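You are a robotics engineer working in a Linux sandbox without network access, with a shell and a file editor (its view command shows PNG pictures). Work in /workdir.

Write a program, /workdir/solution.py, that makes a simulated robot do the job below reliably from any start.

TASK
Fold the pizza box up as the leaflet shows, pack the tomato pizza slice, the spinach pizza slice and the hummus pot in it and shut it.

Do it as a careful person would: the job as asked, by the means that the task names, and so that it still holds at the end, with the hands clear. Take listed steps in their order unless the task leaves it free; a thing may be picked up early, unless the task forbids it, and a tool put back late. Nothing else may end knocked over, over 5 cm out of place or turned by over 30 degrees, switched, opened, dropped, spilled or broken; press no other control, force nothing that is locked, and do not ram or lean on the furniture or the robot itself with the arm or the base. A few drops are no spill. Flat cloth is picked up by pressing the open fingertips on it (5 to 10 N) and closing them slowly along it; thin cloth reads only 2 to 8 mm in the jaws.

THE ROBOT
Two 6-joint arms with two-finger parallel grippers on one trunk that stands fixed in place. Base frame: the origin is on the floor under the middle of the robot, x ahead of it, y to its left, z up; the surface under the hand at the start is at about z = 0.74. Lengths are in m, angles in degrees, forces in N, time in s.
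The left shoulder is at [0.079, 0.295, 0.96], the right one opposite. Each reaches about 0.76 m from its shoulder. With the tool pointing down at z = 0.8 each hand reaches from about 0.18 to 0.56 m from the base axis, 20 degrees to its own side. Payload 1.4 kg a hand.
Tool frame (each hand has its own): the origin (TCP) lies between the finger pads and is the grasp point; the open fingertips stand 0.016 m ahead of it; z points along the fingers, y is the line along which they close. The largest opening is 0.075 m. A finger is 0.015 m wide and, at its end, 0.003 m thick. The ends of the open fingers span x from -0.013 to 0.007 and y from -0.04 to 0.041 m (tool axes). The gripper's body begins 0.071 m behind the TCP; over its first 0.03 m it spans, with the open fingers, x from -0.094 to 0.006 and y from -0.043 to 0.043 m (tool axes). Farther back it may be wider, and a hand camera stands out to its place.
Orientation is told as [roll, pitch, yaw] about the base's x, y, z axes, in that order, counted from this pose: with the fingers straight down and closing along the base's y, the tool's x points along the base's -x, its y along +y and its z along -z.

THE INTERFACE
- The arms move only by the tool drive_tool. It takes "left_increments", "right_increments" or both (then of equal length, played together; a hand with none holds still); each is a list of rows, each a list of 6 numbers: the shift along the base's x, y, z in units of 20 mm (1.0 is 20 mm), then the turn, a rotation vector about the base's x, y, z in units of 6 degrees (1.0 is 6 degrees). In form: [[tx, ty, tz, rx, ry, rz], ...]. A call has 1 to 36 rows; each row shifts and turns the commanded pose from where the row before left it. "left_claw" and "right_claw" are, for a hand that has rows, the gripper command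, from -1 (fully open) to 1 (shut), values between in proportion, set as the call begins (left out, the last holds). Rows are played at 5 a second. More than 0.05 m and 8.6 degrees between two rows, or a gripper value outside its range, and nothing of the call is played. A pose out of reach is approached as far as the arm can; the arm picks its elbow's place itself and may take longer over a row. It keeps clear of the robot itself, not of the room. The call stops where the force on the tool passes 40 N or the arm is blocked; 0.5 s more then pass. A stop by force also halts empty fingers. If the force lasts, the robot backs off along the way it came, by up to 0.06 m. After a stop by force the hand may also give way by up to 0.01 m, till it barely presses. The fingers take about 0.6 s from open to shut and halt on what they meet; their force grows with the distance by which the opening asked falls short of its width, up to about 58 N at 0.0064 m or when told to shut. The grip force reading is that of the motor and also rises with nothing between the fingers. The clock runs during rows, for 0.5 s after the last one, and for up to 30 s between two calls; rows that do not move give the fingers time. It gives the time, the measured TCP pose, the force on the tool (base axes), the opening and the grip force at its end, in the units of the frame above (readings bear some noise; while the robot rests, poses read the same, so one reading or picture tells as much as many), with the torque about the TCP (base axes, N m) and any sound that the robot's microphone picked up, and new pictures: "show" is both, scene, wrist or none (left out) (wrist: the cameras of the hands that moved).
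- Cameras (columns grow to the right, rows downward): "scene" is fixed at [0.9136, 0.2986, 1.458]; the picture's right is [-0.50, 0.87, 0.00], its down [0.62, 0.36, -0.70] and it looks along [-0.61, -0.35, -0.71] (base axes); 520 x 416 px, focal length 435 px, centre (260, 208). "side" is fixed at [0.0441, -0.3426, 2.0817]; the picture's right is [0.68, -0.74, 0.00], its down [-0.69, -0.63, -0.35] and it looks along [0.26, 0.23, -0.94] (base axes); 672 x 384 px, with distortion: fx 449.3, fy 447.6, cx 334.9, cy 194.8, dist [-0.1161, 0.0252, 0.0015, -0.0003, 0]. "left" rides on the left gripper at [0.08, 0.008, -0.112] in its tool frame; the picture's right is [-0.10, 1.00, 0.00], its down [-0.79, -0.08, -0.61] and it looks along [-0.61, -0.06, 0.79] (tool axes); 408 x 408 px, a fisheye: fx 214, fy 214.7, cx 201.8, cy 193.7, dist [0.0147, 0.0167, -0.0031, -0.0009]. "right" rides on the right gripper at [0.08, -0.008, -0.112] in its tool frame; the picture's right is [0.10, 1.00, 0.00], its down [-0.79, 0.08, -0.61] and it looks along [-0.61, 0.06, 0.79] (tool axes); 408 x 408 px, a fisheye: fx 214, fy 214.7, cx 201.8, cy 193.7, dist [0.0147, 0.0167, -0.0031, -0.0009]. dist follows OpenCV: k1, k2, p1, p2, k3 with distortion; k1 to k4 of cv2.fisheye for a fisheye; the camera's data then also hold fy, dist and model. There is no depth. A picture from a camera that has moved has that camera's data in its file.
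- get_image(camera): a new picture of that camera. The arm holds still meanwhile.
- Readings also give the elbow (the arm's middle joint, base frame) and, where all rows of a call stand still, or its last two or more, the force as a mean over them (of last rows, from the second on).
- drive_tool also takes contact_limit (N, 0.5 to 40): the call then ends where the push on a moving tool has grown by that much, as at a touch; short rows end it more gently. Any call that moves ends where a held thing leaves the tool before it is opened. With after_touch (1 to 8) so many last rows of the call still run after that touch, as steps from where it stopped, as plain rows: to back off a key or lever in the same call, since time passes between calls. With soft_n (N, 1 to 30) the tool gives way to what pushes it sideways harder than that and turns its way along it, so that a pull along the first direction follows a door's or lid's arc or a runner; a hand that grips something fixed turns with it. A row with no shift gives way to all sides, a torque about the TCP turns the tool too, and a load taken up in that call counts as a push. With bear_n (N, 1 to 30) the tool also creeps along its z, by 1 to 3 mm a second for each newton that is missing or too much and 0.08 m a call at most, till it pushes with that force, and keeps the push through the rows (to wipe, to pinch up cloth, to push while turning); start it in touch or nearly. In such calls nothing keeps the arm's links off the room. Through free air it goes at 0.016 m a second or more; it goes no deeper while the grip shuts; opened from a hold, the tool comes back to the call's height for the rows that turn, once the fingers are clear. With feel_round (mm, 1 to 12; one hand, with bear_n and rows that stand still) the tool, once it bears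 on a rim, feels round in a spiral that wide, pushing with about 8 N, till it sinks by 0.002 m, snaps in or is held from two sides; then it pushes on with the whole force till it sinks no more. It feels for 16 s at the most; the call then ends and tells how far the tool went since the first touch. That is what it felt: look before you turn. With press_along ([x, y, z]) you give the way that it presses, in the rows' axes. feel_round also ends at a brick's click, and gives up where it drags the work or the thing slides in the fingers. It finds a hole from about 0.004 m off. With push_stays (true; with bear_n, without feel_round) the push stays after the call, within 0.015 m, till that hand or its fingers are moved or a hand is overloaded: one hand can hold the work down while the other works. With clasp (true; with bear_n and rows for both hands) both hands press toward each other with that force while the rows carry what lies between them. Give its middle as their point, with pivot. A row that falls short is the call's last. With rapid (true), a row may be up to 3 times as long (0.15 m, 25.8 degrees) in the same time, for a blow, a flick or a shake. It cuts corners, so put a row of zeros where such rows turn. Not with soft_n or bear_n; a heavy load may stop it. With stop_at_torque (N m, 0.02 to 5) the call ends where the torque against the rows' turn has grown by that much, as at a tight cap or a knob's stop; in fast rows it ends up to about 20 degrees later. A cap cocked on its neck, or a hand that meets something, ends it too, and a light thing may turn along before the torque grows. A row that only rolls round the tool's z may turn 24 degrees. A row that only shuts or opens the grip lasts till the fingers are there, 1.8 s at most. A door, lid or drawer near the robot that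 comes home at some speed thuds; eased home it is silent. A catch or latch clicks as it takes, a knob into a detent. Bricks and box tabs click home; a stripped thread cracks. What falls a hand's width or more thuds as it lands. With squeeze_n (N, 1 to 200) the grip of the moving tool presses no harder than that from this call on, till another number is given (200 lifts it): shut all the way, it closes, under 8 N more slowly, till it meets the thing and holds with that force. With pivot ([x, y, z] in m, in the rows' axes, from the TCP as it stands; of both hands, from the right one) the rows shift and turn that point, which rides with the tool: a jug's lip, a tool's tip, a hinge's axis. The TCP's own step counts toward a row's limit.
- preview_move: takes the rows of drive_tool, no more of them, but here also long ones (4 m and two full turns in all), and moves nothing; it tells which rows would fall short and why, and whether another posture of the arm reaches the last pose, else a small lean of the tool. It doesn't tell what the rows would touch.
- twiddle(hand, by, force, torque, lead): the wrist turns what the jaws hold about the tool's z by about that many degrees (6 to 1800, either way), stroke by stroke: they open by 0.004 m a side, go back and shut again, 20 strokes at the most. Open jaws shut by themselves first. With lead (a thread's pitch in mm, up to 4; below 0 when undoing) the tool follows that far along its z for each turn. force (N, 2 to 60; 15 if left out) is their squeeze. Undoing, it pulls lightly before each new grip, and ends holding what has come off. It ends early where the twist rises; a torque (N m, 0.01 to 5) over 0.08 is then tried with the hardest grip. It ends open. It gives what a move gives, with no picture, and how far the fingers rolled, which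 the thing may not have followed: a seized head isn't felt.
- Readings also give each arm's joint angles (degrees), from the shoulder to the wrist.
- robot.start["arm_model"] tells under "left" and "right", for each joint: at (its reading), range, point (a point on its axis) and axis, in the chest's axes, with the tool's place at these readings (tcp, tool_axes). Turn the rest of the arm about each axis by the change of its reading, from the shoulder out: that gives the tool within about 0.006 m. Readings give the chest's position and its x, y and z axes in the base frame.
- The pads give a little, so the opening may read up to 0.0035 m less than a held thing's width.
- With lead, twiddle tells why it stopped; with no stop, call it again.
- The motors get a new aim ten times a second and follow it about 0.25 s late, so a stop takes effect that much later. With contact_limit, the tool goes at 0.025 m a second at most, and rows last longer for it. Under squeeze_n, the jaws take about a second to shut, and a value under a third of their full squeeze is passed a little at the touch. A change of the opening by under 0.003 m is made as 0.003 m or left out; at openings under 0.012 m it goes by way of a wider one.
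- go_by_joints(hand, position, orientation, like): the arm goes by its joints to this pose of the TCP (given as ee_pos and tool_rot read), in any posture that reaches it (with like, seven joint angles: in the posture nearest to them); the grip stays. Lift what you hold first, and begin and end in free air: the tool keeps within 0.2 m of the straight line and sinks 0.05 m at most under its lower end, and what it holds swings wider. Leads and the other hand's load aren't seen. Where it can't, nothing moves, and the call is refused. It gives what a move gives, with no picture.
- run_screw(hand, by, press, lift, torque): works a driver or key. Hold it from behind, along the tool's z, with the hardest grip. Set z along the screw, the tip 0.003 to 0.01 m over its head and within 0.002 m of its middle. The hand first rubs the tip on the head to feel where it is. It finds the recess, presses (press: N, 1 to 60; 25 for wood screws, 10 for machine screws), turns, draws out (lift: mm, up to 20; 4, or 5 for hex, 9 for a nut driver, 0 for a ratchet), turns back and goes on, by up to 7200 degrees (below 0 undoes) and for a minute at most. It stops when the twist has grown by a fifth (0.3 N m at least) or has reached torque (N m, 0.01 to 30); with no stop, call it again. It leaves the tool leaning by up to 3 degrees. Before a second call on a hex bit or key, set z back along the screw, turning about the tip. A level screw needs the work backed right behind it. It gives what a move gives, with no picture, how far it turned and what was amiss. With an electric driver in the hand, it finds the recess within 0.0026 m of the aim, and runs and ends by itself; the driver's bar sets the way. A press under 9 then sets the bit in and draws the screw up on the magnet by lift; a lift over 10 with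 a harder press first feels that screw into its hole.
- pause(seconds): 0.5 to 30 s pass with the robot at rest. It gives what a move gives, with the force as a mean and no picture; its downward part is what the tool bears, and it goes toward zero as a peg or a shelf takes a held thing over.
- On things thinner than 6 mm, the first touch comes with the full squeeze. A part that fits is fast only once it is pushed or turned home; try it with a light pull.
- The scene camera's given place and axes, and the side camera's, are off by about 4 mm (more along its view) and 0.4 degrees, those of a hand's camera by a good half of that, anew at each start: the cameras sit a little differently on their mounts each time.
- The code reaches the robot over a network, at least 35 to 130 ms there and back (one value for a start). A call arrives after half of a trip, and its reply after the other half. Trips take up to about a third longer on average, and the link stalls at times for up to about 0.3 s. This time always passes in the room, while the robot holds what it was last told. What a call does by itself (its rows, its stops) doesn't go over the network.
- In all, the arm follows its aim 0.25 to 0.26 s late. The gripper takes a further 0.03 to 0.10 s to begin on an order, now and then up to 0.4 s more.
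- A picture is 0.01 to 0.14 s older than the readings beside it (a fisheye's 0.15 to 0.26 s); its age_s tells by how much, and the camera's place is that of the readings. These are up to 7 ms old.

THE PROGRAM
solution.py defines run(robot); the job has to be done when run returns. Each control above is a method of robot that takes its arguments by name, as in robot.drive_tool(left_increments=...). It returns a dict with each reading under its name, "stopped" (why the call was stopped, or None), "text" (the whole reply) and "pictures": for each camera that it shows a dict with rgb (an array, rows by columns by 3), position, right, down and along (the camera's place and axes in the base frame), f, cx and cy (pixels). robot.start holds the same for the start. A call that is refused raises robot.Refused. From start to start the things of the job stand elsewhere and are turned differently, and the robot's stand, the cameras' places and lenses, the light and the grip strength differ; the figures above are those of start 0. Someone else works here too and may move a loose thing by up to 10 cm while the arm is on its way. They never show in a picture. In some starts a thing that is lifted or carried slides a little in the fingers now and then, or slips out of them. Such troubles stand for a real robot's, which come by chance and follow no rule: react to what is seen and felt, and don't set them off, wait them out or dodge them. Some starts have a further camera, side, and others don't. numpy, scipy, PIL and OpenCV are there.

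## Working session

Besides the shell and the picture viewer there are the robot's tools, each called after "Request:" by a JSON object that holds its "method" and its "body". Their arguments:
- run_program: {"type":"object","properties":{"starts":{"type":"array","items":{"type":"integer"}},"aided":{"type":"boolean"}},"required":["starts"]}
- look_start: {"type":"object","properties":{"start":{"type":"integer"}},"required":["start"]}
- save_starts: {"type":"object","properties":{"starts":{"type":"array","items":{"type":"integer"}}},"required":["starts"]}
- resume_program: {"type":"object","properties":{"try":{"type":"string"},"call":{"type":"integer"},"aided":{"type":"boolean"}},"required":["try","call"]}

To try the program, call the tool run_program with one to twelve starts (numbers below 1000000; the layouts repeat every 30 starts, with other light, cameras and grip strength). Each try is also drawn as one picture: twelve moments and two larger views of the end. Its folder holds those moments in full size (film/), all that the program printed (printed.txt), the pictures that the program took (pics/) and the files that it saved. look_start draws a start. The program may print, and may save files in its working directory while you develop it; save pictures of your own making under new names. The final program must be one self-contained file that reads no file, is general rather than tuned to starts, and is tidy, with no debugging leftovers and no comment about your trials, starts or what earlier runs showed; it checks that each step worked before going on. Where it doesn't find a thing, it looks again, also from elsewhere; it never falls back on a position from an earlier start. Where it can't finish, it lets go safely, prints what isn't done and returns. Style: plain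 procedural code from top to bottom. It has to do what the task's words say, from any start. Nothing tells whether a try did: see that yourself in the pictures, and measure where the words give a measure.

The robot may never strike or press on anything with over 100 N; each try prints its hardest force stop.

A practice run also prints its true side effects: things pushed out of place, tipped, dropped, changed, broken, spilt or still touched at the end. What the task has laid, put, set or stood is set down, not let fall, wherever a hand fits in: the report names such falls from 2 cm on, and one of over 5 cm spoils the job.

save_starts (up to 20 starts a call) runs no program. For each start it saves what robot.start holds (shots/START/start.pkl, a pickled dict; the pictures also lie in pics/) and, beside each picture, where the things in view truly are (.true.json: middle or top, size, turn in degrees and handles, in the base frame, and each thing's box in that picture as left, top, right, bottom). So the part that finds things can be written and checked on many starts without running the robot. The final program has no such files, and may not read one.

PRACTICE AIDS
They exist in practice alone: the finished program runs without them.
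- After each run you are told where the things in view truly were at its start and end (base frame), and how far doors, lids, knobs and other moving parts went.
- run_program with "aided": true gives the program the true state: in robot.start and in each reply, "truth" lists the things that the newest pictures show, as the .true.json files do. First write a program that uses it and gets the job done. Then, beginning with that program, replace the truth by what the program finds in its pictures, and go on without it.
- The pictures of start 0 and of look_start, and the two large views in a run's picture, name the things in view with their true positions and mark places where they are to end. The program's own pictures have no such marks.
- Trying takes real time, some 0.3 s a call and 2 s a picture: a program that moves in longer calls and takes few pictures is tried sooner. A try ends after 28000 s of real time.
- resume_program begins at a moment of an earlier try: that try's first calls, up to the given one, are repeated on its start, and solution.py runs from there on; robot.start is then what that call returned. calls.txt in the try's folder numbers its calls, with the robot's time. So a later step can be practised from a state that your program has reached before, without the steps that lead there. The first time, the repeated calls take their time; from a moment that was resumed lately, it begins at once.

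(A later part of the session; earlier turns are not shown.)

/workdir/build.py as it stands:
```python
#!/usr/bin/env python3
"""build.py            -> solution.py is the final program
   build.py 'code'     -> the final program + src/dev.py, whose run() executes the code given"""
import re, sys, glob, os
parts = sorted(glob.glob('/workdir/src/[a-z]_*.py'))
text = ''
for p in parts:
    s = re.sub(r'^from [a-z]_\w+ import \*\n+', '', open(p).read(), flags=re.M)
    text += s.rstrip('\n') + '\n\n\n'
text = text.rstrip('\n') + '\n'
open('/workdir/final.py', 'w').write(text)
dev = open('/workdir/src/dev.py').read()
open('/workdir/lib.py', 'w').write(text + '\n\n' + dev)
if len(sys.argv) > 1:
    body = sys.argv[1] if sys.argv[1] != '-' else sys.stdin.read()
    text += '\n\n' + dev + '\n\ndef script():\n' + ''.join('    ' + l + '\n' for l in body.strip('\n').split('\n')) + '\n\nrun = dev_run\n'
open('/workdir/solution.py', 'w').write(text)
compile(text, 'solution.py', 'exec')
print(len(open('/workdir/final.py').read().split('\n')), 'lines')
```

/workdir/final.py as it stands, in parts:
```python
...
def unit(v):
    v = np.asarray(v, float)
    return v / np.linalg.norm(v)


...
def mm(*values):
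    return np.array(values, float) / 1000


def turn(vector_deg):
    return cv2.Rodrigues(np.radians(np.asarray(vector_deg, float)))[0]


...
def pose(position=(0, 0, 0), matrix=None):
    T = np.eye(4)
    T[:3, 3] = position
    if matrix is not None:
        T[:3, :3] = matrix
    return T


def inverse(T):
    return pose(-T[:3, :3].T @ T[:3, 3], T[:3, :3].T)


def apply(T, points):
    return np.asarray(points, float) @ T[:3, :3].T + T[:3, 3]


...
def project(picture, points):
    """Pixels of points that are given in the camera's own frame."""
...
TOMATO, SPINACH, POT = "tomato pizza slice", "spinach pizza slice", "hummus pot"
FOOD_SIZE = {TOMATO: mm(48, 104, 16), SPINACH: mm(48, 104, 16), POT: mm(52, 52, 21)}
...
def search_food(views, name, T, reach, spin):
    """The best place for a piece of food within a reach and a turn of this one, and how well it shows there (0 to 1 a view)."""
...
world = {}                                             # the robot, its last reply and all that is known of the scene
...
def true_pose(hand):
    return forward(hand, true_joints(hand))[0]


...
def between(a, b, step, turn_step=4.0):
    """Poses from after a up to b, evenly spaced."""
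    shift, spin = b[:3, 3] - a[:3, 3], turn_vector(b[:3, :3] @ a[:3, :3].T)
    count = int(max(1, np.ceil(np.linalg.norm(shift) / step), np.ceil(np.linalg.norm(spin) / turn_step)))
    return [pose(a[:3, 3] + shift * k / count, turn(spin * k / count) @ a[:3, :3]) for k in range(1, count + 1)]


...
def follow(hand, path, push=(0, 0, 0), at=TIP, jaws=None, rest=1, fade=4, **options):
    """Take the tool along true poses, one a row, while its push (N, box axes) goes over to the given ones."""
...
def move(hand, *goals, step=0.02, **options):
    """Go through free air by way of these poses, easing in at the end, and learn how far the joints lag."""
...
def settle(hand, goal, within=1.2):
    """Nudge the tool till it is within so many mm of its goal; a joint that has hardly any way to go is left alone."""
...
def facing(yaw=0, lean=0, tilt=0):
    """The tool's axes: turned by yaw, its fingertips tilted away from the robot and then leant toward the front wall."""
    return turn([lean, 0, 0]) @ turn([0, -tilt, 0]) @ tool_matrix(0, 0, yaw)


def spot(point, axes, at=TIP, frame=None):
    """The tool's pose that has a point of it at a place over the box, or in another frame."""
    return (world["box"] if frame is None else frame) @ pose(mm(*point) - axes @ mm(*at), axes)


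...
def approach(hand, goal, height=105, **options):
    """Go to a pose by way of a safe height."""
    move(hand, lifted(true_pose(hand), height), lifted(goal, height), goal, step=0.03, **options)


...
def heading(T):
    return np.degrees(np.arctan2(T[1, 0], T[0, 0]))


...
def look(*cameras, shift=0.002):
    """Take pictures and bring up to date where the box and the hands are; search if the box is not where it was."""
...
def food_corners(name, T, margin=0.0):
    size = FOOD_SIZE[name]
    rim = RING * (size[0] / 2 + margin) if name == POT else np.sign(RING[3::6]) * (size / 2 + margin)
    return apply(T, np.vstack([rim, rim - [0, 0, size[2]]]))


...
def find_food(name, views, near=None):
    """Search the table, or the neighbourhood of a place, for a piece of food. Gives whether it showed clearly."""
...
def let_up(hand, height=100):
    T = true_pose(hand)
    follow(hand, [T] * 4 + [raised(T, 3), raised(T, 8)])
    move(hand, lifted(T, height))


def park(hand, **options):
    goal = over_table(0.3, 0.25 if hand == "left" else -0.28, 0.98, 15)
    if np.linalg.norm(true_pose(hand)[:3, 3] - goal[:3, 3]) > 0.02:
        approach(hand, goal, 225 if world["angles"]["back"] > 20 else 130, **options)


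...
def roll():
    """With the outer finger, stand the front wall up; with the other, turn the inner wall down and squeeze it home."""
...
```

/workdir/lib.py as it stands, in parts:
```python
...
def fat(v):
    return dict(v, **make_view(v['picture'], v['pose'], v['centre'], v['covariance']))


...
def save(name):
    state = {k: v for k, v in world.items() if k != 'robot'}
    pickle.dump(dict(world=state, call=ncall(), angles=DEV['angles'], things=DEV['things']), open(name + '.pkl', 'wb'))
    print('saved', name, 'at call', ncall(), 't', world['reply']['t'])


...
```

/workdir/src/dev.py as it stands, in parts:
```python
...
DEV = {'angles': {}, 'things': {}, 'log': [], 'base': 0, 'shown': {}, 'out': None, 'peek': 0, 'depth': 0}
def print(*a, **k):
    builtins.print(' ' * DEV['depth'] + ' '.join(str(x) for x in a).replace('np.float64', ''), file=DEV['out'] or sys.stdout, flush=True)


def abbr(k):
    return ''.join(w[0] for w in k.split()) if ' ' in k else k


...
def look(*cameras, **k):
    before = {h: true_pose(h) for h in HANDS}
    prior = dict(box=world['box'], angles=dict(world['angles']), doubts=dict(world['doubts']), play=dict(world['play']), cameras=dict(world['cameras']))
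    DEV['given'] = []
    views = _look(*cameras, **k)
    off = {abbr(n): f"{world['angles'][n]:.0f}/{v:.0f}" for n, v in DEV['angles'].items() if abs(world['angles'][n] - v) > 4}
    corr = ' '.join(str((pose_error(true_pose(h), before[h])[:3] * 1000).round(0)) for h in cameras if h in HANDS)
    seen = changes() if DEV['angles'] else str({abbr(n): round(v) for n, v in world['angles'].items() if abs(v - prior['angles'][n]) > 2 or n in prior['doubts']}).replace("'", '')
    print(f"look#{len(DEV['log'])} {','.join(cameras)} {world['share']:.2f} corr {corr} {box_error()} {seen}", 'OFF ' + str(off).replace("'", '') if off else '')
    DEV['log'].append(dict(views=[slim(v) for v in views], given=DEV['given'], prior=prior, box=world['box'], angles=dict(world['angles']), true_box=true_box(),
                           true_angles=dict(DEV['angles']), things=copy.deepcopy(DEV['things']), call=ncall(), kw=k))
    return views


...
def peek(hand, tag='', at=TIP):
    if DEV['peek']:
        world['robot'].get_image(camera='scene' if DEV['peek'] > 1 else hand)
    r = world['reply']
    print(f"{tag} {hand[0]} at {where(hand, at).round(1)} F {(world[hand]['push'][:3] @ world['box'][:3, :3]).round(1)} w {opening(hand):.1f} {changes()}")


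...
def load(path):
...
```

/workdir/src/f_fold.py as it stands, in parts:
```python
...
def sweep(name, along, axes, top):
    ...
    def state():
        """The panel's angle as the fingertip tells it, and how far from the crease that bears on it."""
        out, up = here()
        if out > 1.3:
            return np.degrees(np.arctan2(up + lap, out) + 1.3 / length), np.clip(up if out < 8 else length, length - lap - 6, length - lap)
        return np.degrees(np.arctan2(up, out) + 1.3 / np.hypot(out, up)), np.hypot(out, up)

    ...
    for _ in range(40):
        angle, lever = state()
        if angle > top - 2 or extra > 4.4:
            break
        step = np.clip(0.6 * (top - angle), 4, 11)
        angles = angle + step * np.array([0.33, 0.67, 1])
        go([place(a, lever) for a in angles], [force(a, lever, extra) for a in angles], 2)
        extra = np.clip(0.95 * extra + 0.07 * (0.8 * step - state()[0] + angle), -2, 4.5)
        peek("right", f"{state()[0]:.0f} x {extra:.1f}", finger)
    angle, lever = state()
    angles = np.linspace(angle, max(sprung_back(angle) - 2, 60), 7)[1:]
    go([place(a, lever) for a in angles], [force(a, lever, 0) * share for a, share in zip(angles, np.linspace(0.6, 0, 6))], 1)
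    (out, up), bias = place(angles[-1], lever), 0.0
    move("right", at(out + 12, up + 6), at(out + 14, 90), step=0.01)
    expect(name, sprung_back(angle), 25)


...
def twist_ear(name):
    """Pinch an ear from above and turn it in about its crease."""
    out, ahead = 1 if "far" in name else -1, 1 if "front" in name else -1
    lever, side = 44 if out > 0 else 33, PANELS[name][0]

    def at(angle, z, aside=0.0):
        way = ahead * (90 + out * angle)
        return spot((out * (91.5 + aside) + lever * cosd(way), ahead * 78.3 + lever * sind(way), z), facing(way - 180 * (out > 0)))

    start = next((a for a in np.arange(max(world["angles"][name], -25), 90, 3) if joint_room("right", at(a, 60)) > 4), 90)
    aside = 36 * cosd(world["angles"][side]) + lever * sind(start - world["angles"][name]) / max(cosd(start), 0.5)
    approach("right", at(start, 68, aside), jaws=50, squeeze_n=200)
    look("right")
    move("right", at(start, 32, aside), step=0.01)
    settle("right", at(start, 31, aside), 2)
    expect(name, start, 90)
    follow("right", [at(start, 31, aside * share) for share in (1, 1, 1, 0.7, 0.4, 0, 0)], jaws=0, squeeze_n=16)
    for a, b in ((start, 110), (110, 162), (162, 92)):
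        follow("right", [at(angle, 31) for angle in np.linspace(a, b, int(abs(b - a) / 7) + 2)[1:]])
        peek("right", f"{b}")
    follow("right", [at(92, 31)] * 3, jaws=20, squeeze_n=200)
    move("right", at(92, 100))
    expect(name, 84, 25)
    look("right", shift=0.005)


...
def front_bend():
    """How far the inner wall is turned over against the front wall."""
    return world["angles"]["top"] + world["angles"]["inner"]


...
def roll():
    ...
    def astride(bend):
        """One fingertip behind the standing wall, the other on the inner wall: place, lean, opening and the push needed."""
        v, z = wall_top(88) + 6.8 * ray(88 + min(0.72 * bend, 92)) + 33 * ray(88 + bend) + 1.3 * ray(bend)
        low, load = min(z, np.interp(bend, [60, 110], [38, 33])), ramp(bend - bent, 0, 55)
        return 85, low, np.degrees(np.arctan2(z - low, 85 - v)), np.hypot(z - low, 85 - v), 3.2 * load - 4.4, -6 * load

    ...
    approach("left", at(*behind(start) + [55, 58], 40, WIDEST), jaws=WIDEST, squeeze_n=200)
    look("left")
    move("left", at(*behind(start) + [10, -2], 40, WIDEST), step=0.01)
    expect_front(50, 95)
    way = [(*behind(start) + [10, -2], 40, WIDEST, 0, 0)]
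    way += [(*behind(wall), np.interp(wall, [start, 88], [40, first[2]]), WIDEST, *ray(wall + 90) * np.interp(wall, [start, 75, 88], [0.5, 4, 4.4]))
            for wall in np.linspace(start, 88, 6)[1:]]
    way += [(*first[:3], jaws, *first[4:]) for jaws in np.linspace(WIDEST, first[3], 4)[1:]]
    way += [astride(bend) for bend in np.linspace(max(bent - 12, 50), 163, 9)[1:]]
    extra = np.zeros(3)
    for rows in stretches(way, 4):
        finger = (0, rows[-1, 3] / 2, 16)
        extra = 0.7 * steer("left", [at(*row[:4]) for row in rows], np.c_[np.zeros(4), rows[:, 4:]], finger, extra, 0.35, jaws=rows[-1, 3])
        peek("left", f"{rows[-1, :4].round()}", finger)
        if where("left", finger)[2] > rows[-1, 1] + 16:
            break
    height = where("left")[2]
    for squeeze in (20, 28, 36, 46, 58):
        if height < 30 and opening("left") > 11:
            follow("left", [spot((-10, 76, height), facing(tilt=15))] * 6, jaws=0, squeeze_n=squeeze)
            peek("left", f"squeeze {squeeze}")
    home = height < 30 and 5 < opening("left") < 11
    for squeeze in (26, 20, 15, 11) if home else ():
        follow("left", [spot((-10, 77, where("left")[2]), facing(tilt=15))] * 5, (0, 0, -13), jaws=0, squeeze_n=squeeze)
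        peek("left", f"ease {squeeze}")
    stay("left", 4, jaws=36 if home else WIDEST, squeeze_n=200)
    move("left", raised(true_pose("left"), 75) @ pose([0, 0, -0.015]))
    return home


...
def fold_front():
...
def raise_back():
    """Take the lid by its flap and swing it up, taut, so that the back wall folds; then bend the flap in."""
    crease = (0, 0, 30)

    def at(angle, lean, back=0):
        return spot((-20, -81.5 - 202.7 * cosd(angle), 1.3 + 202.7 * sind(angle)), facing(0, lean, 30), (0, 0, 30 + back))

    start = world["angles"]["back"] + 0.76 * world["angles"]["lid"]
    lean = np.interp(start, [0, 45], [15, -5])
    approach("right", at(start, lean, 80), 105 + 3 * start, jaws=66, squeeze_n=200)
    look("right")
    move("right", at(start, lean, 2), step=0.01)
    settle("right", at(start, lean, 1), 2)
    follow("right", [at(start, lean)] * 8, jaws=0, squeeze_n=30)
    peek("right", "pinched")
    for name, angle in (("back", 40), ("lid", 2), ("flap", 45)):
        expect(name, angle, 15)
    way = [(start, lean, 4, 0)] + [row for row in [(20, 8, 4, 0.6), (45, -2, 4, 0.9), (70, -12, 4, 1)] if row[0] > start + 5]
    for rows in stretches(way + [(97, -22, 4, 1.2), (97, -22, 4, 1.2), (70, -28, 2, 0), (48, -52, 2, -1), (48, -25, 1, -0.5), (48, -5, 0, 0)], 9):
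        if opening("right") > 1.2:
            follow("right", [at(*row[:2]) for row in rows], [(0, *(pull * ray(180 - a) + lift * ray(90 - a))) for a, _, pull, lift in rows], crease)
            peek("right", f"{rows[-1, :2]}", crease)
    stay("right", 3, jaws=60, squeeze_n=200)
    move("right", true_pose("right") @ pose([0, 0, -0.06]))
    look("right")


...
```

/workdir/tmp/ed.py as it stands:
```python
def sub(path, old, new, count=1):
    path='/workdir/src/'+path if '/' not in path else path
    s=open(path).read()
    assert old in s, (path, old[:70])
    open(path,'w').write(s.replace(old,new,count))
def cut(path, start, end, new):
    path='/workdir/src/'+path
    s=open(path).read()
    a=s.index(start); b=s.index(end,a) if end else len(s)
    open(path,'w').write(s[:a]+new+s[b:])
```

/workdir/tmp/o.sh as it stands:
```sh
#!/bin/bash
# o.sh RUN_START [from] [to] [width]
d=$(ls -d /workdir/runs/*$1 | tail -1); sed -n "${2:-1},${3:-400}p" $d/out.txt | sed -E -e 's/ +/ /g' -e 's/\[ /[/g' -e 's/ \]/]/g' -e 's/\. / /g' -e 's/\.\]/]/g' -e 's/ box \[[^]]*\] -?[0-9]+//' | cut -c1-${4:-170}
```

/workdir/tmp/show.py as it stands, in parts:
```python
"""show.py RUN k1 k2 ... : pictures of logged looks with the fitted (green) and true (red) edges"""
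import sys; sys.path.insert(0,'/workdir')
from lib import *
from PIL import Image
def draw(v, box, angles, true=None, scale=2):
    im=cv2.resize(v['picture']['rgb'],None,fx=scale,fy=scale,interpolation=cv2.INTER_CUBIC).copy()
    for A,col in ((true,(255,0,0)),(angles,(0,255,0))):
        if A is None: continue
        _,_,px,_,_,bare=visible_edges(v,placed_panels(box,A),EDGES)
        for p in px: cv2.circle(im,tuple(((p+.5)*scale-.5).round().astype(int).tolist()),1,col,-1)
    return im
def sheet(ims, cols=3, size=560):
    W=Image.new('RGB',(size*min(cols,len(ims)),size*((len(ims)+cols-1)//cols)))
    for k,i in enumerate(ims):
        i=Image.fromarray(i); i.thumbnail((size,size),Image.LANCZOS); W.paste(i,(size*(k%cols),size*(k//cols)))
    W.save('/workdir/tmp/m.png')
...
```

```bash
cd /workdir && cat > tmp/t.py <<'EOF'
import sys; sys.path.insert(0,'tmp')
from ed import *
sub('f_fold.py','''    way += [astride(bend) for bend in np.linspace(max(bent - 12, 50), 163, 9)[1:]]
''','''    way += [astride(bend) for bend in np.linspace(max(bent - 12, 50), 128, 6)[1:]] + [(85, z, 0, 36, -1, -7) for z in (20, 11, 10)]
''')
sub('f_fold.py','''(20, 28, 36, 46, 58):
        if height < 30 and''','''(15, 26, 36, 46, 58):
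        if height < 25 and''')
sub('f_fold.py','home = height < 30 and','home = height < 25 and')
sub('f_fold.py','''        peek("right", f"{state()[0]:.0f} x {extra:.1f}", finger)
''','')
sub('f_fold.py','''            peek("right", f"{rows[-1, :2]}", crease)
''','')
sub('f_fold.py','''    peek("right", "pinched")
''','')
sub('f_fold.py','''        peek("right", f"{b}")
''','')
sub('dev.py','''    off = {abbr(n): f"{world['angles'][n]:.0f}/{v:.0f}" for n, v in DEV['angles'].items() if abs(world['angles'][n] - v) > 4}
''','''    off = {abbr(n): f"{world['angles'][n]:.0f}/{v:.0f}" for n, v in DEV['angles'].items() if abs(world['angles'][n] - v) > 4 and n not in ('top', 'inner')}
    bend = DEV['angles'].get('top', 0) + DEV['angles'].get('inner', 0)
    if DEV['angles'] and abs(bend - front_bend()) > 4:
        off['bend'] = f"{front_bend():.0f}/{bend:.0f}"
''')
EOF
python3 tmp/t.py && ./build.py - <<'EOF'
load('072_start14/04_fold_ears')
print(fold_front())
EOF
```

```text
1623 lines
```

Request:
{"method": "resume_program", "body": {"try": "072_start14", "call": 240, "aided": true}}

```text
start 14: the program ran to its end; ended at 629 s after 81 calls; force stops 0; side effects: none; picture: runs/077_start14/film.png
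truly, at the start (base frame, m): pizza box middle [0.429, -0.143, 0.741], turned 141.0 degrees; tomato pizza slice middle [0.331, 0.203, 0.748], turned 167.0 degrees; pizza box inside top [0.428, -0.145, 0.743], turned 141.0 degrees; spinach pizza slice middle [0.458, 0.129, 0.748], turned -101.0 degrees; hummus pot middle [0.589, 0.051, 0.75], turned 6.0 degrees; pizza box right back ear middle [0.272, -0.153, 0.741], turned to 0.0 degrees (shut 90.0, open 0.0); pan support middle [0.409, 0.244, 0.781], turned 90.0 degrees; pizza box back wall middle [0.363, -0.226, 0.741], turned to -0.0 degrees (shut 90.0, open 0.0); pizza box right front ear middle [0.406, 0.013, 0.741], turned to -0.0 degrees (shut 90.0, open 0.0); pizza box right lid wing middle [0.215, -0.241, 0.741], turned to 0.0 degrees (shut 90.0, open 0.0); pizza box right side middle [0.338, -0.071, 0.741], turned to 0.0 degrees (shut 90.0, open 0.0); pan support middle [0.453, 0.244, 0.781], turned 90.0 degrees; pizza box lid middle [0.299, -0.305, 0.741], turned to 0.0 degrees (shut 90.0, open 0.0); pan support middle [0.497, 0.244, 0.781], turned 90.0 degrees; drying block middle [0.475, 0.258, 0.752], turned -90.0 degrees; pizza box left back ear middle [0.453, -0.298, 0.741], turned to 0.0 degrees (shut 90.0, open 0.0)
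truly, at the end (base frame, m): pizza box middle [0.396, -0.156, 0.742], turned -167.0 degrees; tomato pizza slice middle [0.331, 0.203, 0.748], turned 167.0 degrees; pizza box inside top [0.396, -0.158, 0.743], turned -167.0 degrees; spinach pizza slice middle [0.458, 0.129, 0.748], turned -101.0 degrees; hummus pot middle [0.589, 0.051, 0.75], turned 6.0 degrees; pizza box wall top middle [0.378, -0.08, 0.791], turned to 82.0 degrees (shut 90.0, open 0.0); pizza box inner wall middle [0.379, -0.083, 0.767], turned to 97.1 degrees (shut 90.0, open 0.0); pizza box front wall middle [0.377, -0.077, 0.766], turned to 89.5 degrees (shut 90.0, open 0.0); pizza box right front ear middle [0.318, -0.094, 0.766], turned to 89.6 degrees (shut 90.0, open 0.0); pizza box left front ear middle [0.439, -0.066, 0.766], turned to 89.6 degrees (shut 90.0, open 0.0); pizza box right side middle [0.307, -0.177, 0.766], turned to 90.3 degrees (shut 90.0, open 0.0); pizza box left side middle [0.485, -0.136, 0.766], turned to 90.1 degrees (shut 90.0, open 0.0); pizza box right back ear middle [0.352, -0.25, 0.766], turned to 83.4 degrees (shut 90.0, open 0.0); pizza box left back ear middle [0.477, -0.222, 0.766], turned to 81.2 degrees (shut 90.0, open 0.0); pizza box back wall middle [0.42, -0.26, 0.742], turned to -0.0 degrees (shut 90.0, open 0.0); pizza box right lid wing middle [0.34, -0.385, 0.742], turned to 0.0 degrees (shut 90.0, open 0.0)
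truly, parts that move: pizza box right back ear turns from 90 (shut) to 0 (open) degrees: 0 at the start, 0 to 83.6 on the way, 83.4 at the end; pizza box back wall turns from 90 (shut) to 0 (open) degrees: -0 at the start, -0.1 to 0.2 on the way, -0 at the end; pizza box right front ear turns from 90 (shut) to 0 (open) degrees: -0 at the start, -0 to 95.3 on the way, 89.6 at the end; pizza box right lid wing turns from 90 (shut) to 0 (open) degrees: 0 at the start, 0 to 0 on the way, 0 at the end; pizza box right side turns from 90 (shut) to 0 (open) degrees: 0 at the start, 0 to 90.3 on the way, 90.3 at the end; pizza box lid turns from 90 (shut) to 0 (open) degrees: 0 at the start, -0.2 to 0.1 on the way, -0.2 at the end; pizza box left back ear turns from 90 (shut) to 0 (open) degrees: 0 at the start, 0 to 81.3 on the way, 81.2 at the end; pizza box inner wall turns from 90 (shut) to 0 (open) degrees: 10 at the start, 5.8 to 109.6 on the way, 97.1 at the end
```

```bash
cd /workdir && tmp/o.sh _start14 28 130 140
```

```text
 [85 37 39 48] l at [-10.5 82.2 40.4] F [0.3 -4.7 -1] w 49.9 {inner: 17}
 [85 35 30 47] l at [-10.5 82.4 39.5] F [0.4 -3.9 -2.8] w 47.0 {top: 62, inner: 22}
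 [85 34 21 44] l at [-9.4 82.3 35.9] F [0.3 -2.9 -4.1] w 44.1 {nfe: 95, fs: 88, top: 76, inner: 28}
 [85 33 11 40] l at [-8.9 82 32.1] F [0.1 -1.8 -5.1] w 40.3 {ns: 89, fs: 89, top: 91, inner: 32, ffe: 93}
 [85 32 0 36] l at [-8.3 81.3 31.2] F [-0 -1 -6] w 34.5 {nfe: 92, top: 98, inner: 40, ffe: 90}
 [85 20 0 36] l at [-9.1 81.3 12.2] F [-0.2 -0.5 -5.9] w 34.8 {inner: 50}
 [85 11 0 36] l at [-9.1 81.2 11.8] F [-0.2 -0.5 -6.2] w 34.5 
 [85 10 0 36] l at [-8.9 81.2 11.7] F [-0.1 -0.5 -6.6] w 34.5 {nfe: 90}
 squeeze 15 l at [-7.6 66.2 12.5] F [0 0 0] w 30.7 {front: 89, inner: 56}
 squeeze 26 l at [-7.6 69.9 13.1] F [0 0 0] w 22.9 {top: 89, inner: 74}
 squeeze 36 l at [-8.8 75.3 13.4] F [0 0 0] w 10.1 {top: 69, inner: 110}
 ease 26 l at [-8.7 76.1 12.9] F [0 0 -13] w 8.7 {top: 71}
 ease 20 l at [-9.1 76.2 12.8] F [0 0 -13] w 9.0 
 ease 15 l at [-8.8 76.2 12.7] F [0 0 -13] w 9.0 
 ease 11 l at [-9.1 76.4 12.5] F [0 0 -13] w 9.0 
 > seat 
 look#6 left 0.88 corr [-1 -0 -8] err [-6 5] -1.1 {top: 77, inner: 102} 
 NOTE heard: click, click
 press 7 l at [-2.7 78.3 53.6] F [0 0 -7] w 60.0 {top: 81, inner: 98}
 press 14 l at [-3.1 78.4 53] F [0 0 -14] w 60.0 
 press 21 l at [-3.1 78.8 52.8] F [0 0 -21] w 60.0 
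 look#7 left 0.87 corr [1 -1 -2] err [-5 3] -1.2 
saved 01_fold_front at call 321 t 629.1
True
end: call 321 t 629.1 real 118 s cpu 6 s
```

```bash
cd /workdir && cat tmp/lay.py | head -30; python3 - <<'EOF'
import json,glob,numpy as np
for s in range(30):
    T={}
    for f in glob.glob(f'shots/{s}/**/*.true.json',recursive=True):
        d=json.load(open(f)); d=d if isinstance(d,list) else d.get('things',d)
        for t in d: T[t['name']]=t
    row=[]
    for n in ('tomato pizza slice','spinach pizza slice','hummus pot'):
        t=T[n]; c=np.array(t['centre'][:2]); L=c-[0.06,0.3]; R=c-[0.06,-0.3]
        a=(t['yaw']+90-np.degrees(np.arctan2(L[1],L[0]))+90)%180-90
        r=np.hypot(*L)
        row.append(f"({c[0]:.2f},{c[1]:5.2f}) {r:.2f}{'*' if r>0.53 else ' '}"+(f"{a:4.0f}" if 'slice' in n else '')+(f" R{np.hypot(*R):.2f}" if np.hypot(*R)<r else ''))
    print(f'{s:2d}',' | '.join(row))
EOF
```

```text
import json,glob,numpy as np
def truth(s):
    d={}
    for f in sorted(glob.glob(f'/workdir/shots/{s}/pics/*.true.json')):
        j=json.load(open(f))
        for t in (j if isinstance(j,list) else j['things']):
            if t['name']=='leaflet' and t['centre'][1]>0.3: continue
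            d.setdefault(t['name'],t)
    return d
if __name__=='__main__':
  for s in range(30):
    d=truth(s); b=d['pizza box']; g=lambda n:(d[n]['centre'][:2],int(d[n]['yaw'])) if n in d else None
    print(s,b['centre'][:2],int((b['yaw'])%360-180),'leaf',g('leaflet'),'T',g('tomato pizza slice'),'S',g('spinach pizza slice'),'H',g('hummus pot')[0] if g('hummus pot') else None,'rack',g('drying block'))
 0 (0.26, 0.27) 0.20   89 | (0.41, 0.14) 0.39   15 | (0.58, 0.24) 0.52 
 1 (0.57, 0.10) 0.55* -72 | (0.46, 0.09) 0.46   58 | (0.35, 0.14) 0.33 
 2 (0.35, 0.13) 0.34   59 | (0.59, 0.05) 0.59*  36 | (0.64,-0.03) 0.67* R0.64
 3 (0.27, 0.16) 0.26  -75 | (0.47, 0.10) 0.46  -76 | (0.62, 0.21) 0.56*
 4 (0.38, 0.28) 0.32   77 | (0.52, 0.25) 0.46  -17 | (0.63, 0.17) 0.59*
 5 (0.26, 0.20) 0.22  -39 | (0.40, 0.18) 0.37    2 | (0.59, 0.12) 0.56*
 6 (0.41, 0.10) 0.40   89 | (0.58, 0.05) 0.58*  19 | (0.72, 0.12) 0.68*
 7 (0.36, 0.14) 0.34   88 | (0.69, 0.05) 0.68* -39 | (0.59, 0.06) 0.58*
 8 (0.35, 0.16) 0.32   -6 | (0.50, 0.09) 0.49   -0 | (0.65, 0.09) 0.62*
 9 (0.36, 0.10) 0.36   55 | (0.50, 0.05) 0.50   15 | (0.60, 0.04) 0.60*
10 (0.42, 0.34) 0.36   42 | (0.64, 0.20) 0.58* -76 | (0.44, 0.21) 0.39 
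11 (0.42, 0.15) 0.39   18 | (0.54, 0.01) 0.56* -14 | (0.60, 0.13) 0.57*
12 (0.34, 0.17) 0.31  -17 | (0.49, 0.15) 0.46  -90 | (0.62, 0.24) 0.57*
13 (0.54, 0.03) 0.55*  66 | (0.69,-0.09) 0.74* -53 R0.66 | (0.65, 0.01) 0.66*
14 (0.33, 0.20) 0.29  -83 | (0.46, 0.13) 0.43   12 | (0.59, 0.05) 0.58*
15 (0.34, 0.19) 0.30   34 | (0.25, 0.28) 0.19    1 | (0.46, 0.17) 0.42 
16 (0.32, 0.09) 0.33  -10 | (0.45, 0.05) 0.46   43 | (0.31, 0.25) 0.25 
17 (0.33, 0.17) 0.30  -67 | (0.43, 0.13) 0.41  -20 | (0.59, 0.08) 0.58*
18 (0.35, 0.22) 0.30   81 | (0.75, 0.15) 0.71*  -9 | (0.64, 0.12) 0.61*
19 (0.40, 0.04) 0.43  -71 | (0.50, 0.08) 0.49   83 | (0.64, 0.05) 0.63*
20 (0.37, 0.18) 0.34  -73 | (0.53, 0.13) 0.49    7 | (0.60, 0.21) 0.55*
21 (0.30, 0.15) 0.29   57 | (0.45, 0.13) 0.42  -46 | (0.57, 0.21) 0.52 
22 (0.32, 0.29) 0.26  -38 | (0.53, 0.25) 0.48    3 | (0.69, 0.19) 0.64*
23 (0.38, 0.08) 0.39  -48 | (0.57, 0.08) 0.55* -70 | (0.72, 0.19) 0.67*
24 (0.40, 0.10) 0.39   65 | (0.59, 0.11) 0.56*  10 | (0.74, 0.12) 0.70*
25 (0.34, 0.10) 0.34  -45 | (0.47, 0.07) 0.47    4 | (0.62, 0.04) 0.62*
26 (0.31, 0.16) 0.28   -8 | (0.51, 0.07) 0.50   29 | (0.60, 0.16) 0.56*
27 (0.32, 0.16) 0.30   31 | (0.34, 0.07) 0.37   17 | (0.52, 0.14) 0.48 
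28 (0.33, 0.18) 0.29  -39 | (0.57, 0.09) 0.55* -57 | (0.71, 0.12) 0.68*
29 (0.38, 0.24) 0.33  -69 | (0.57, 0.12) 0.54* -87 | (0.37, 0.12) 0.36 
```

```bash
cd /workdir && ./build.py - <<'EOF'
load('076_start14/03_stand_back')
park('right')
def T(n):
    t = DEV['things'][n]; return np.array(t['centre']), t['yaw'], t['tilt']
print({k: v for k, v in DEV['things'][SPINACH].items() if k != 'box'})
print({k: v for k, v in DEV['things'][POT].items() if k != 'box'})
for name, tilt, way, press in ((SPINACH, 10, (-0.0, 0.035, 0), 3), (POT, 28, (-0.05, 0.01, 0), 3)):
    F = world['food'][name]
    base = pose(F[:3, 3])
    yaw = np.degrees(np.arctan2(F[1, 3] - 0.3, F[0, 3] - 0.06))
    axes = turn([0, 0, yaw]) @ facing(tilt=tilt)
    def at(z): return spot((0, 0, z), axes, (7, 0, 16), frame=base)
    approach('left', at(80), jaws=0, squeeze_n=200)
    views = look('left')
    print(find_food(name, views, F), (world['food'][name][:3, 3] * 1000).round(), (F[:3, 3] * 1000).round(), T(name))
    base = pose(world['food'][name][:3, 3])
    move('left', at(12)); settle('left', at(12), 2)
    move('left', at(0), step=0.004, push=(0, 0, 0))
    follow('left', [at(0)] * 4, (0, 0, -press))
    world['robot'].get_image(camera='left')
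    print('down', (apply(true_pose('left'), mm(7, 0, 16)) * 1000).round(1), T(name))
    P = true_pose('left')
    follow('left', between(P, pose(way) @ P, 0.003), 0.5 * press * unit(way) @ world['box'][:3, :3] - [0, 0, press], fade=1)
    world['robot'].get_image(camera='left')
    print('dragged', (apply(true_pose('left'), mm(7, 0, 16)) * 1000).round(1), T(name))
    let_up('left')
EOF
```

```text
1623 lines
```

Request:
{"method": "resume_program", "body": {"try": "076_start14", "call": 484, "aided": true}}

```text
start 14: the program ran to its end; ended at 979 s after 26 calls; force stops 0; side effects: none; picture: runs/078_start14/film.png
truly, at the start (base frame, m): pizza box middle [0.429, -0.143, 0.741], turned 141.0 degrees; tomato pizza slice middle [0.331, 0.203, 0.748], turned 167.0 degrees; pizza box inside top [0.428, -0.145, 0.743], turned 141.0 degrees; spinach pizza slice middle [0.458, 0.129, 0.748], turned -101.0 degrees; hummus pot middle [0.589, 0.051, 0.75], turned 6.0 degrees; pizza box right back ear middle [0.272, -0.153, 0.741], turned to 0.0 degrees (shut 90.0, open 0.0); pan support middle [0.409, 0.244, 0.781], turned 90.0 degrees; pizza box back wall middle [0.363, -0.226, 0.741], turned to -0.0 degrees (shut 90.0, open 0.0); pizza box right front ear middle [0.406, 0.013, 0.741], turned to -0.0 degrees (shut 90.0, open 0.0); pizza box right lid wing middle [0.215, -0.241, 0.741], turned to 0.0 degrees (shut 90.0, open 0.0); pizza box right side middle [0.338, -0.071, 0.741], turned to 0.0 degrees (shut 90.0, open 0.0); pan support middle [0.453, 0.244, 0.781], turned 90.0 degrees; pizza box lid middle [0.299, -0.305, 0.741], turned to 0.0 degrees (shut 90.0, open 0.0); pan support middle [0.497, 0.244, 0.781], turned 90.0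 degrees; drying block middle [0.475, 0.258, 0.752], turned -90.0 degrees; pizza box left back ear middle [0.453, -0.298, 0.741], turned to 0.0 degrees (shut 90.0, open 0.0)
truly, at the end (base frame, m): pizza box middle [0.391, -0.055, 0.741], turned -172.0 degrees; tomato pizza slice middle [0.331, 0.203, 0.748], turned 167.0 degrees; pizza box inside top [0.392, -0.056, 0.743], turned -172.0 degrees; spinach pizza slice middle [0.457, 0.152, 0.748], turned -101.0 degrees; hummus pot middle [0.543, 0.059, 0.75], turned 5.0 degrees; pizza box left front ear middle [0.444, 0.035, 0.768], turned to 83.6 degrees (shut 90.0, open 0.0); pizza box left side middle [0.484, -0.042, 0.766], turned to 85.6 degrees (shut 90.0, open 0.0); pizza box lid flap middle [0.423, -0.292, 0.89], turned to 45.5 degrees (shut 90.0, open 0.0); pizza box right lid wing middle [0.327, -0.234, 0.838], turned to 88.8 degrees (shut 90.0, open 0.0); pizza box inner wall middle [0.379, 0.035, 0.798], turned to 42.9 degrees (shut 90.0, open 0.0); pizza box wall top middle [0.376, 0.056, 0.782], turned to 57.1 degrees (shut 90.0, open 0.0); pizza box front wall middle [0.378, 0.042, 0.76], turned to 50.1 degrees (shut 90.0, open 0.0); pizza box lid middle [0.415, -0.232, 0.821], turned to 0.1 degrees (shut 90.0, open 0.0); pan support middle [0.541, 0.244, 0.781], turned 90.0 degrees; pan support middle [0.497, 0.244, 0.781], turned 90.0 degrees; pizza box left back ear middle [0.468, -0.127, 0.768], turned to 81.3 degrees (shut 90.0, open 0.0)
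truly, parts that move: pizza box right back ear turns from 90 (shut) to 0 (open) degrees: 0 at the start, 0 to 90 on the way, 83.6 at the end; pizza box back wall turns from 90 (shut) to 0 (open) degrees: -0 at the start, -0.1 to 90.5 on the way, 39.3 at the end; pizza box right front ear turns from 90 (shut) to 0 (open) degrees: -0 at the start, -0 to 94.6 on the way, 84.7 at the end; pizza box right lid wing turns from 90 (shut) to 0 (open) degrees: 0 at the start, 0 to 158.2 on the way, 88.8 at the end; pizza box right side turns from 90 (shut) to 0 (open) degrees: 0 at the start, 0 to 90.4 on the way, 87 at the end; pizza box lid turns from 90 (shut) to 0 (open) degrees: 0 at the start, -0.2 to 10.1 on the way, 0.1 at the end; pizza box left back ear turns from 90 (shut) to 0 (open) degrees: 0 at the start, 0 to 90 on the way, 81.3 at the end; pizza box inner wall turns from 90 (shut) to 0 (open) degrees: 10 at the start, 4.7 to 79.3 on the way, 42.9 at the end
```

```bash
cd /workdir && tmp/o.sh _start14 1 130 260
```

```text
{'name': 'spinach pizza slice', 'centre': [0.458, 0.129, 0.748], 'size': [0.048, 0.104, 0.016], 'yaw': -101.0, 'tilt': 0, 'foot_top_z': [0.74, 0.756]}
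{'name': 'hummus pot', 'centre': [0.589, 0.051, 0.75], 'size': [0.052, 0.052, 0.021], 'yaw': 6.0, 'tilt': 0, 'foot_top_z': [0.74, 0.761]}
look#0 left 0.85 corr [2 -1 -1] err [-5 4] -1.1 {nbe: 84, back: 39, nfe: 85, nw: 89, ns: 87, lid: 2, fbe: 81, flap: 46, fw: 87, front: 50, fs: 86, top: 57, inner: 43, ffe: 84} 
True [454 132 756] [455 134 756] (array([0.5, 0.1, 0.7]), -101.0, 0)
down [455.8 131.7 757.2] (array([0.5, 0.1, 0.7]), -101.0, 0)
dragged [454.6 166.4 755.8] (array([0.5, 0.2, 0.7]), -101.0, 0)
look#1 left 0.66 corr [-0 -1 1] err [-4 4] -1.0 
True [593 46 761] [586 53 761] (array([0.6, 0.1, 0.8]), 6.0, 0)
down [596.3 45.2 766.9] (array([0.6, 0.1, 0.8]), 6.0, 0)
dragged [547.5 55.5 766.6] (array([0.5, 0.1, 0.8]), 5.0, 0)
end: call 510 t 978.8 real 22 s cpu 2 s
```

```bash
cd /workdir && cat > tmp/t1.py <<'EOF'
import sys; sys.path.insert(0,'tmp')
from show import *
L=pickle.load(open('runs/078_start14/log.pkl','rb'))
ims=[]
for l in L:
    v=fat(l['views'][0]); im=draw(v,l['box'],l['angles'])
    B=l['box']@inverse(l['true_box'])
    for n in FOOD_SIZE:
        t=l['things'].get(n)
        if not t: continue
        T=B@pose([*t['centre'][:2],0.74+FOOD_SIZE[n][2]],turn([0,0,t['yaw']]))
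        F,s=search_food([v],n,T,0.04,20)
        print(n,round(s,2),((F-T)[:3,3]*1000).round(),round(heading(F)-heading(T)))
        for M,c in ((T,(255,0,0)),(F,(0,0,255))):
            for p in project(v['picture'],apply(inverse(v['pose']),food_corners(n,M)[:len(food_corners(n,M))//2])):
                cv2.circle(im,tuple(((p+.5)*2-.5).round().astype(int).tolist()),2,c,-1)
    ims.append(im)
sheet(ims,2,620)
EOF
python3 tmp/t1.py
```

```text
tomato pizza slice 0.0 [64. 31.  0.] -32
spinach pizza slice 0.97 [-2.  1.  0.] 0
hummus pot 0.04 [-29. -54.   0.] 0
tomato pizza slice 0.0 [64. 31.  0.] -32
spinach pizza slice 0.0 [-34.  63.   0.] -32
hummus pot 1.0 [ 6. -5.  0.] 0
```

View /workdir/tmp/m.png

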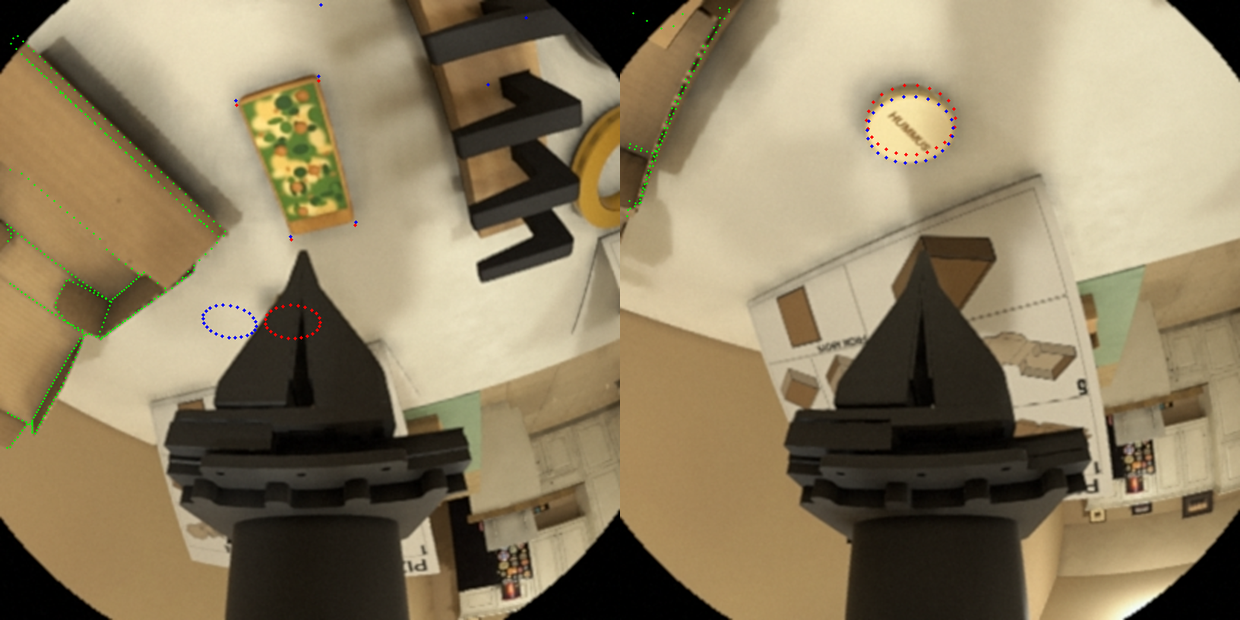

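```bash
cd /workdir && cat > tmp/t1.py <<'EOF'
import sys; sys.path.insert(0,'tmp')
import json,glob,numpy as np,collections
names=collections.Counter()
def dist(a,b):
    def rim(t,n=12):
        s=np.array(t['size'][:2])/2; y=np.radians(t.get('yaw',0)); R=np.array([[np.cos(y),-np.sin(y)],[np.sin(y),np.cos(y)]])
        if t['name']=='hummus pot': P=np.array([[np.cos(k),np.sin(k)] for k in np.linspace(0,6.28,24)])*s
        else:
            c=np.array([[1,1],[1,-1],[-1,-1],[-1,1]])*s; P=np.linspace(c,np.roll(c,1,0),30).reshape(-1,2)
        return P@R.T+t['centre'][:2]
    return np.linalg.norm(rim(a)[:,None]-rim(b),axis=2).min()
for s in range(30):
    T={}
    for f in glob.glob(f'shots/{s}/pics/*.true.json'):
        d=json.load(open(f)); d=d if isinstance(d,list) else d['things']
        for t in d: T[t['name'],tuple(t['centre'])]=t
    others=[t for t in T.values() if 'pizza' not in t['name'] and 'hummus' not in t['name'] and 'size' in t]
    for t in others: names[t['name']]+=1
    row=[]
    for t in T.values():
        if t['name'] in ('tomato pizza slice','spinach pizza slice','hummus pot'):
            near=sorted((dist(t,o),o['name'],o['centre'],o['size'],o['yaw']) for o in others)
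            seen=set()
            for d,n,c,z,y in near:
                if d<0.075 and n not in seen and n!='pan support':
                    seen.add(n); row.append(f"{t['name'][0]}-{n[:7]} {d*1000:.0f}")
    L=[t for t in others if t['name']=='leaflet']
    print(s,'; '.join(sorted(row)),'|',[(t['centre'],t['yaw']) for t in L if t['centre'][1]<0.3])
print(names); print(L, [t for t in others if t['name']!='leaflet'][:9])
EOF
python3 tmp/t1.py | sed -E "s/, 'box': \[[^]]*\]//g" | cut -c1-1500
```

```text
Traceback (most recent call last):
  File "/workdir/tmp/t1.py", line 16, in <module>
    for t in d: T[t['name'],tuple(t['centre'])]=t
                                  ~^^^^^^^^^^
KeyError: 'centre'
```

```bash
cd /workdir && sed -i "s/for t in d: T\[t\['name'\],tuple(t\['centre'\])\]=t/for t in d:\n            if 'centre' in t: T[t['name'],tuple(t['centre'])]=t/" tmp/t1.py && python3 tmp/t1.py | sed -E "s/, 'box': \[[^]]*\]//g" | cut -c1-1300
```

```text
0 h-drying  51; t-drying  44 | []
1  | []
2 t-enamel  46 | []
3  | []
4  | []
5 s-drying  63 | []
6  | []
7 t-enamel  33; t-small e 17 | []
8 t-small e 62 | []
9 h-drying  63; s-drying  38; t-drying  28 | []
10 t-small e 33 | []
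11  | []
12  | []
13  | []
14 s-drying  66; t-drying  21 | []
15  | []
16 h-drying  52 | []
17  | []
18 t-drying  42; t-enamel  57; t-small e 39 | []
19  | []
20  | []
21  | []
22  | []
23  | []
24 h-drying  68; s-drying  35; t-drying  61 | []
25  | []
26  | []
27 h-drying  58; t-drying  47 | []
28  | []
29 t-enamel  26; t-small e 29 | []
Counter({'pan support': 62, 'small enamel disc': 21, 'small flame crown': 15, 'enamel ring': 12, 'burner body': 9, 'drying block': 8, 'large flame crown': 1})
[] [{'name': 'small flame crown', 'centre': [0.348, 0.412, 0.75], 'size': [0.038, 0.038, 0.02], 'yaw': -90.0, 'tilt': 0, 'foot_top_z': [0.74, 0.76]}, {'name': 'small enamel disc', 'centre': [0.348, 0.34, 0.747], 'size': [0.042, 0.042, 0.015], 'yaw': -90.0, 'tilt': 0, 'foot_top_z': [0.74, 0.755]}, {'name': 'enamel ring', 'centre': [0.458, 0.377, 0.747], 'size': [0.114, 0.114, 0.015], 'yaw': -90.0, 'tilt': 0, 'foot_top_z': [0.74, 0.755]}, {'name': 'pan support', 'centre': [0.459, 0.244, 0.781], 'size': [0.068, 0.012, 0.074], 'yaw': 90.0, 'tilt': 2, 'foot_top_z': [0.743, 0.82]}, {'name': 'burner body', 'centre': [0.513, 0.58, 0.788], 'size': [0.23, 0.295, 0.096], 'yaw': -90.0, 'tilt': 0, 'foot_top_z': [0.74, 0.836]}]
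```

```bash
cd /workdir && grep -l leaflet shots/*/pics/*.true.json | wc -l; python3 - <<'EOF'
import json,glob,numpy as np
for s in range(30):
    L={}; F={}
    for f in glob.glob(f'shots/{s}/pics/*.true.json'):
        d=json.load(open(f)); d=d if isinstance(d,list) else d['things']
        for t in d:
            if 'leaflet' in t['name']: L[str({k:v for k,v in t.items() if k!='box'})]=t
            if t['name'] in ('tomato pizza slice','spinach pizza slice','hummus pot'): F[t['name'][0]]=t['centre'][:2]
    if s in (2,6,7,13,14,18,24,28): print(s,F,list(L)[:2])
EOF
```

```text
0
2 {'t': [0.351, 0.131], 's': [0.591, 0.051], 'h': [0.64, -0.034]} []
6 {'t': [0.413, 0.104], 's': [0.582, 0.051], 'h': [0.722, 0.125]} []
7 {'t': [0.36, 0.145], 's': [0.687, 0.049], 'h': [0.591, 0.056]} []
13 {'t': [0.54, 0.026], 's': [0.686, -0.092], 'h': [0.653, 0.013]} []
14 {'t': [0.331, 0.203], 's': [0.458, 0.129], 'h': [0.589, 0.051]} []
18 {'t': [0.352, 0.223], 's': [0.751, 0.155], 'h': [0.64, 0.117]} []
24 {'t': [0.4, 0.105], 's': [0.59, 0.11], 'h': [0.741, 0.125]} []
28 {'t': [0.326, 0.181], 's': [0.573, 0.091], 'h': [0.711, 0.115]} []
```

```bash
cd /workdir && python3 - <<'EOF'
from PIL import Image
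import glob
W=Image.new('RGB',(1260,672))
for k,s in enumerate((2,6,7,13,18,24)):
    f=sorted(glob.glob(f'shots/{s}/pics/*scene.png'))[0]
    W.paste(Image.open(f).resize((420,336)),(420*(k%3),336*(k//3)))
W.save('tmp/m.png')
EOF
```

```text
(no output)
```

View /workdir/tmp/m.png

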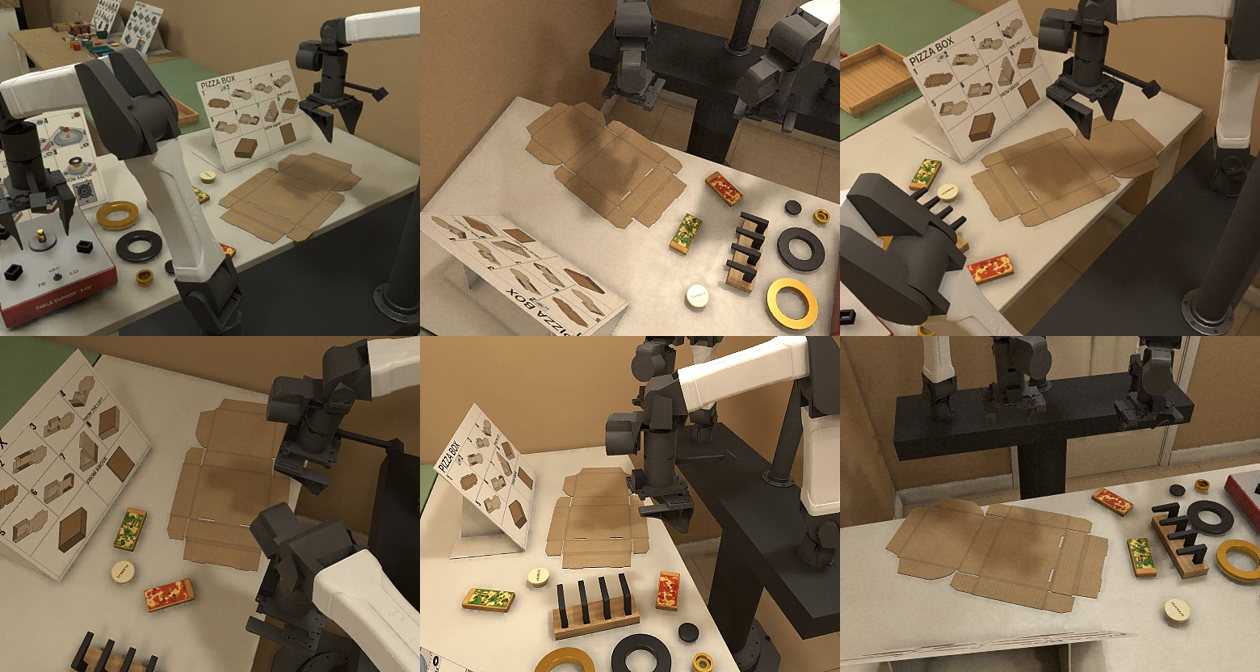

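```bash
cd /workdir && cat > tmp/t1.py <<'EOF'
import numpy as np
from scipy.optimize import minimize
rng=np.random.default_rng(0)
def R(a): return np.array([[np.cos(a),-np.sin(a)],[np.sin(a),np.cos(a)]])
C=np.array([[1,1],[1,-1],[-1,-1],[-1,1]])*[24,52.]
def sd(P,c,a):
    q=np.abs((P-c)@R(a))-[24,52]; return np.linalg.norm(np.maximum(q,0),axis=-1)+np.minimum(q.max(-1),0)
def cons(x):
    g=x[-1]; out=[]
    S=[(x[0:2],x[2]),(x[3:5],x[5])]; p=x[6:8]
    for k,(c,a) in enumerate(S):
        P=C@R(a).T+c
        out+=list(78-np.abs(P[:,0]))+list(63-np.abs(P[:,1]+1.7))
        rim=np.linspace(P,np.roll(P,1,0),5).reshape(-1,2)
        out+=list(sd(rim,*S[1-k])-g)+[sd(p,c,a)-26-g]
        F=np.array([[s*42,y] for s in(-1,1) for y in(-10,10)])@R(a).T+c
        out+=list(90-np.abs(F[:,0]))+list(73.5-F[:,1])+list(F[:,1]+82)
    F=np.array([[s*30,y] for s in(-1,1) for y in(-12,12)])@R(S[1][1]).T+S[1][0]
    out+=list(sd(F,*S[0])-g+1)
    return np.array(out+[52-abs(p[0]),37-abs(p[1]+1.7)])
res=[]
for _ in range(150):
    x=np.r_[rng.uniform(-40,40,2),rng.uniform(0,3.14),rng.uniform(-40,40,2),rng.uniform(0,3.14),rng.uniform(-40,40,2),0]
    r=minimize(lambda x:-x[-1],x,constraints={'type':'ineq','fun':cons},method='SLSQP',options={'maxiter':80})
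    if cons(r.x).min()>-0.2: res.append(r.x)
res.sort(key=lambda x:-x[-1]); last=99
for x in res:
    if last-x[-1]>0.15 and x[-1]>2:
        last=x[-1]; y=x.copy(); y[[2,5]]=np.degrees(y[[2,5]])%180; print(y.round(1))
EOF
python3 tmp/t1.py | head
```

```text
[ 47.   -9.9 172.  -47.   -9.9   8.   -0.   35.3   2.8]
[-26.  -40.   90.  -26.   31.5  90.   52.   -4.2   2.5]
[-47.    6.5 172.    9.7   4.8 164.9  52.  -38.7   2.2]
```

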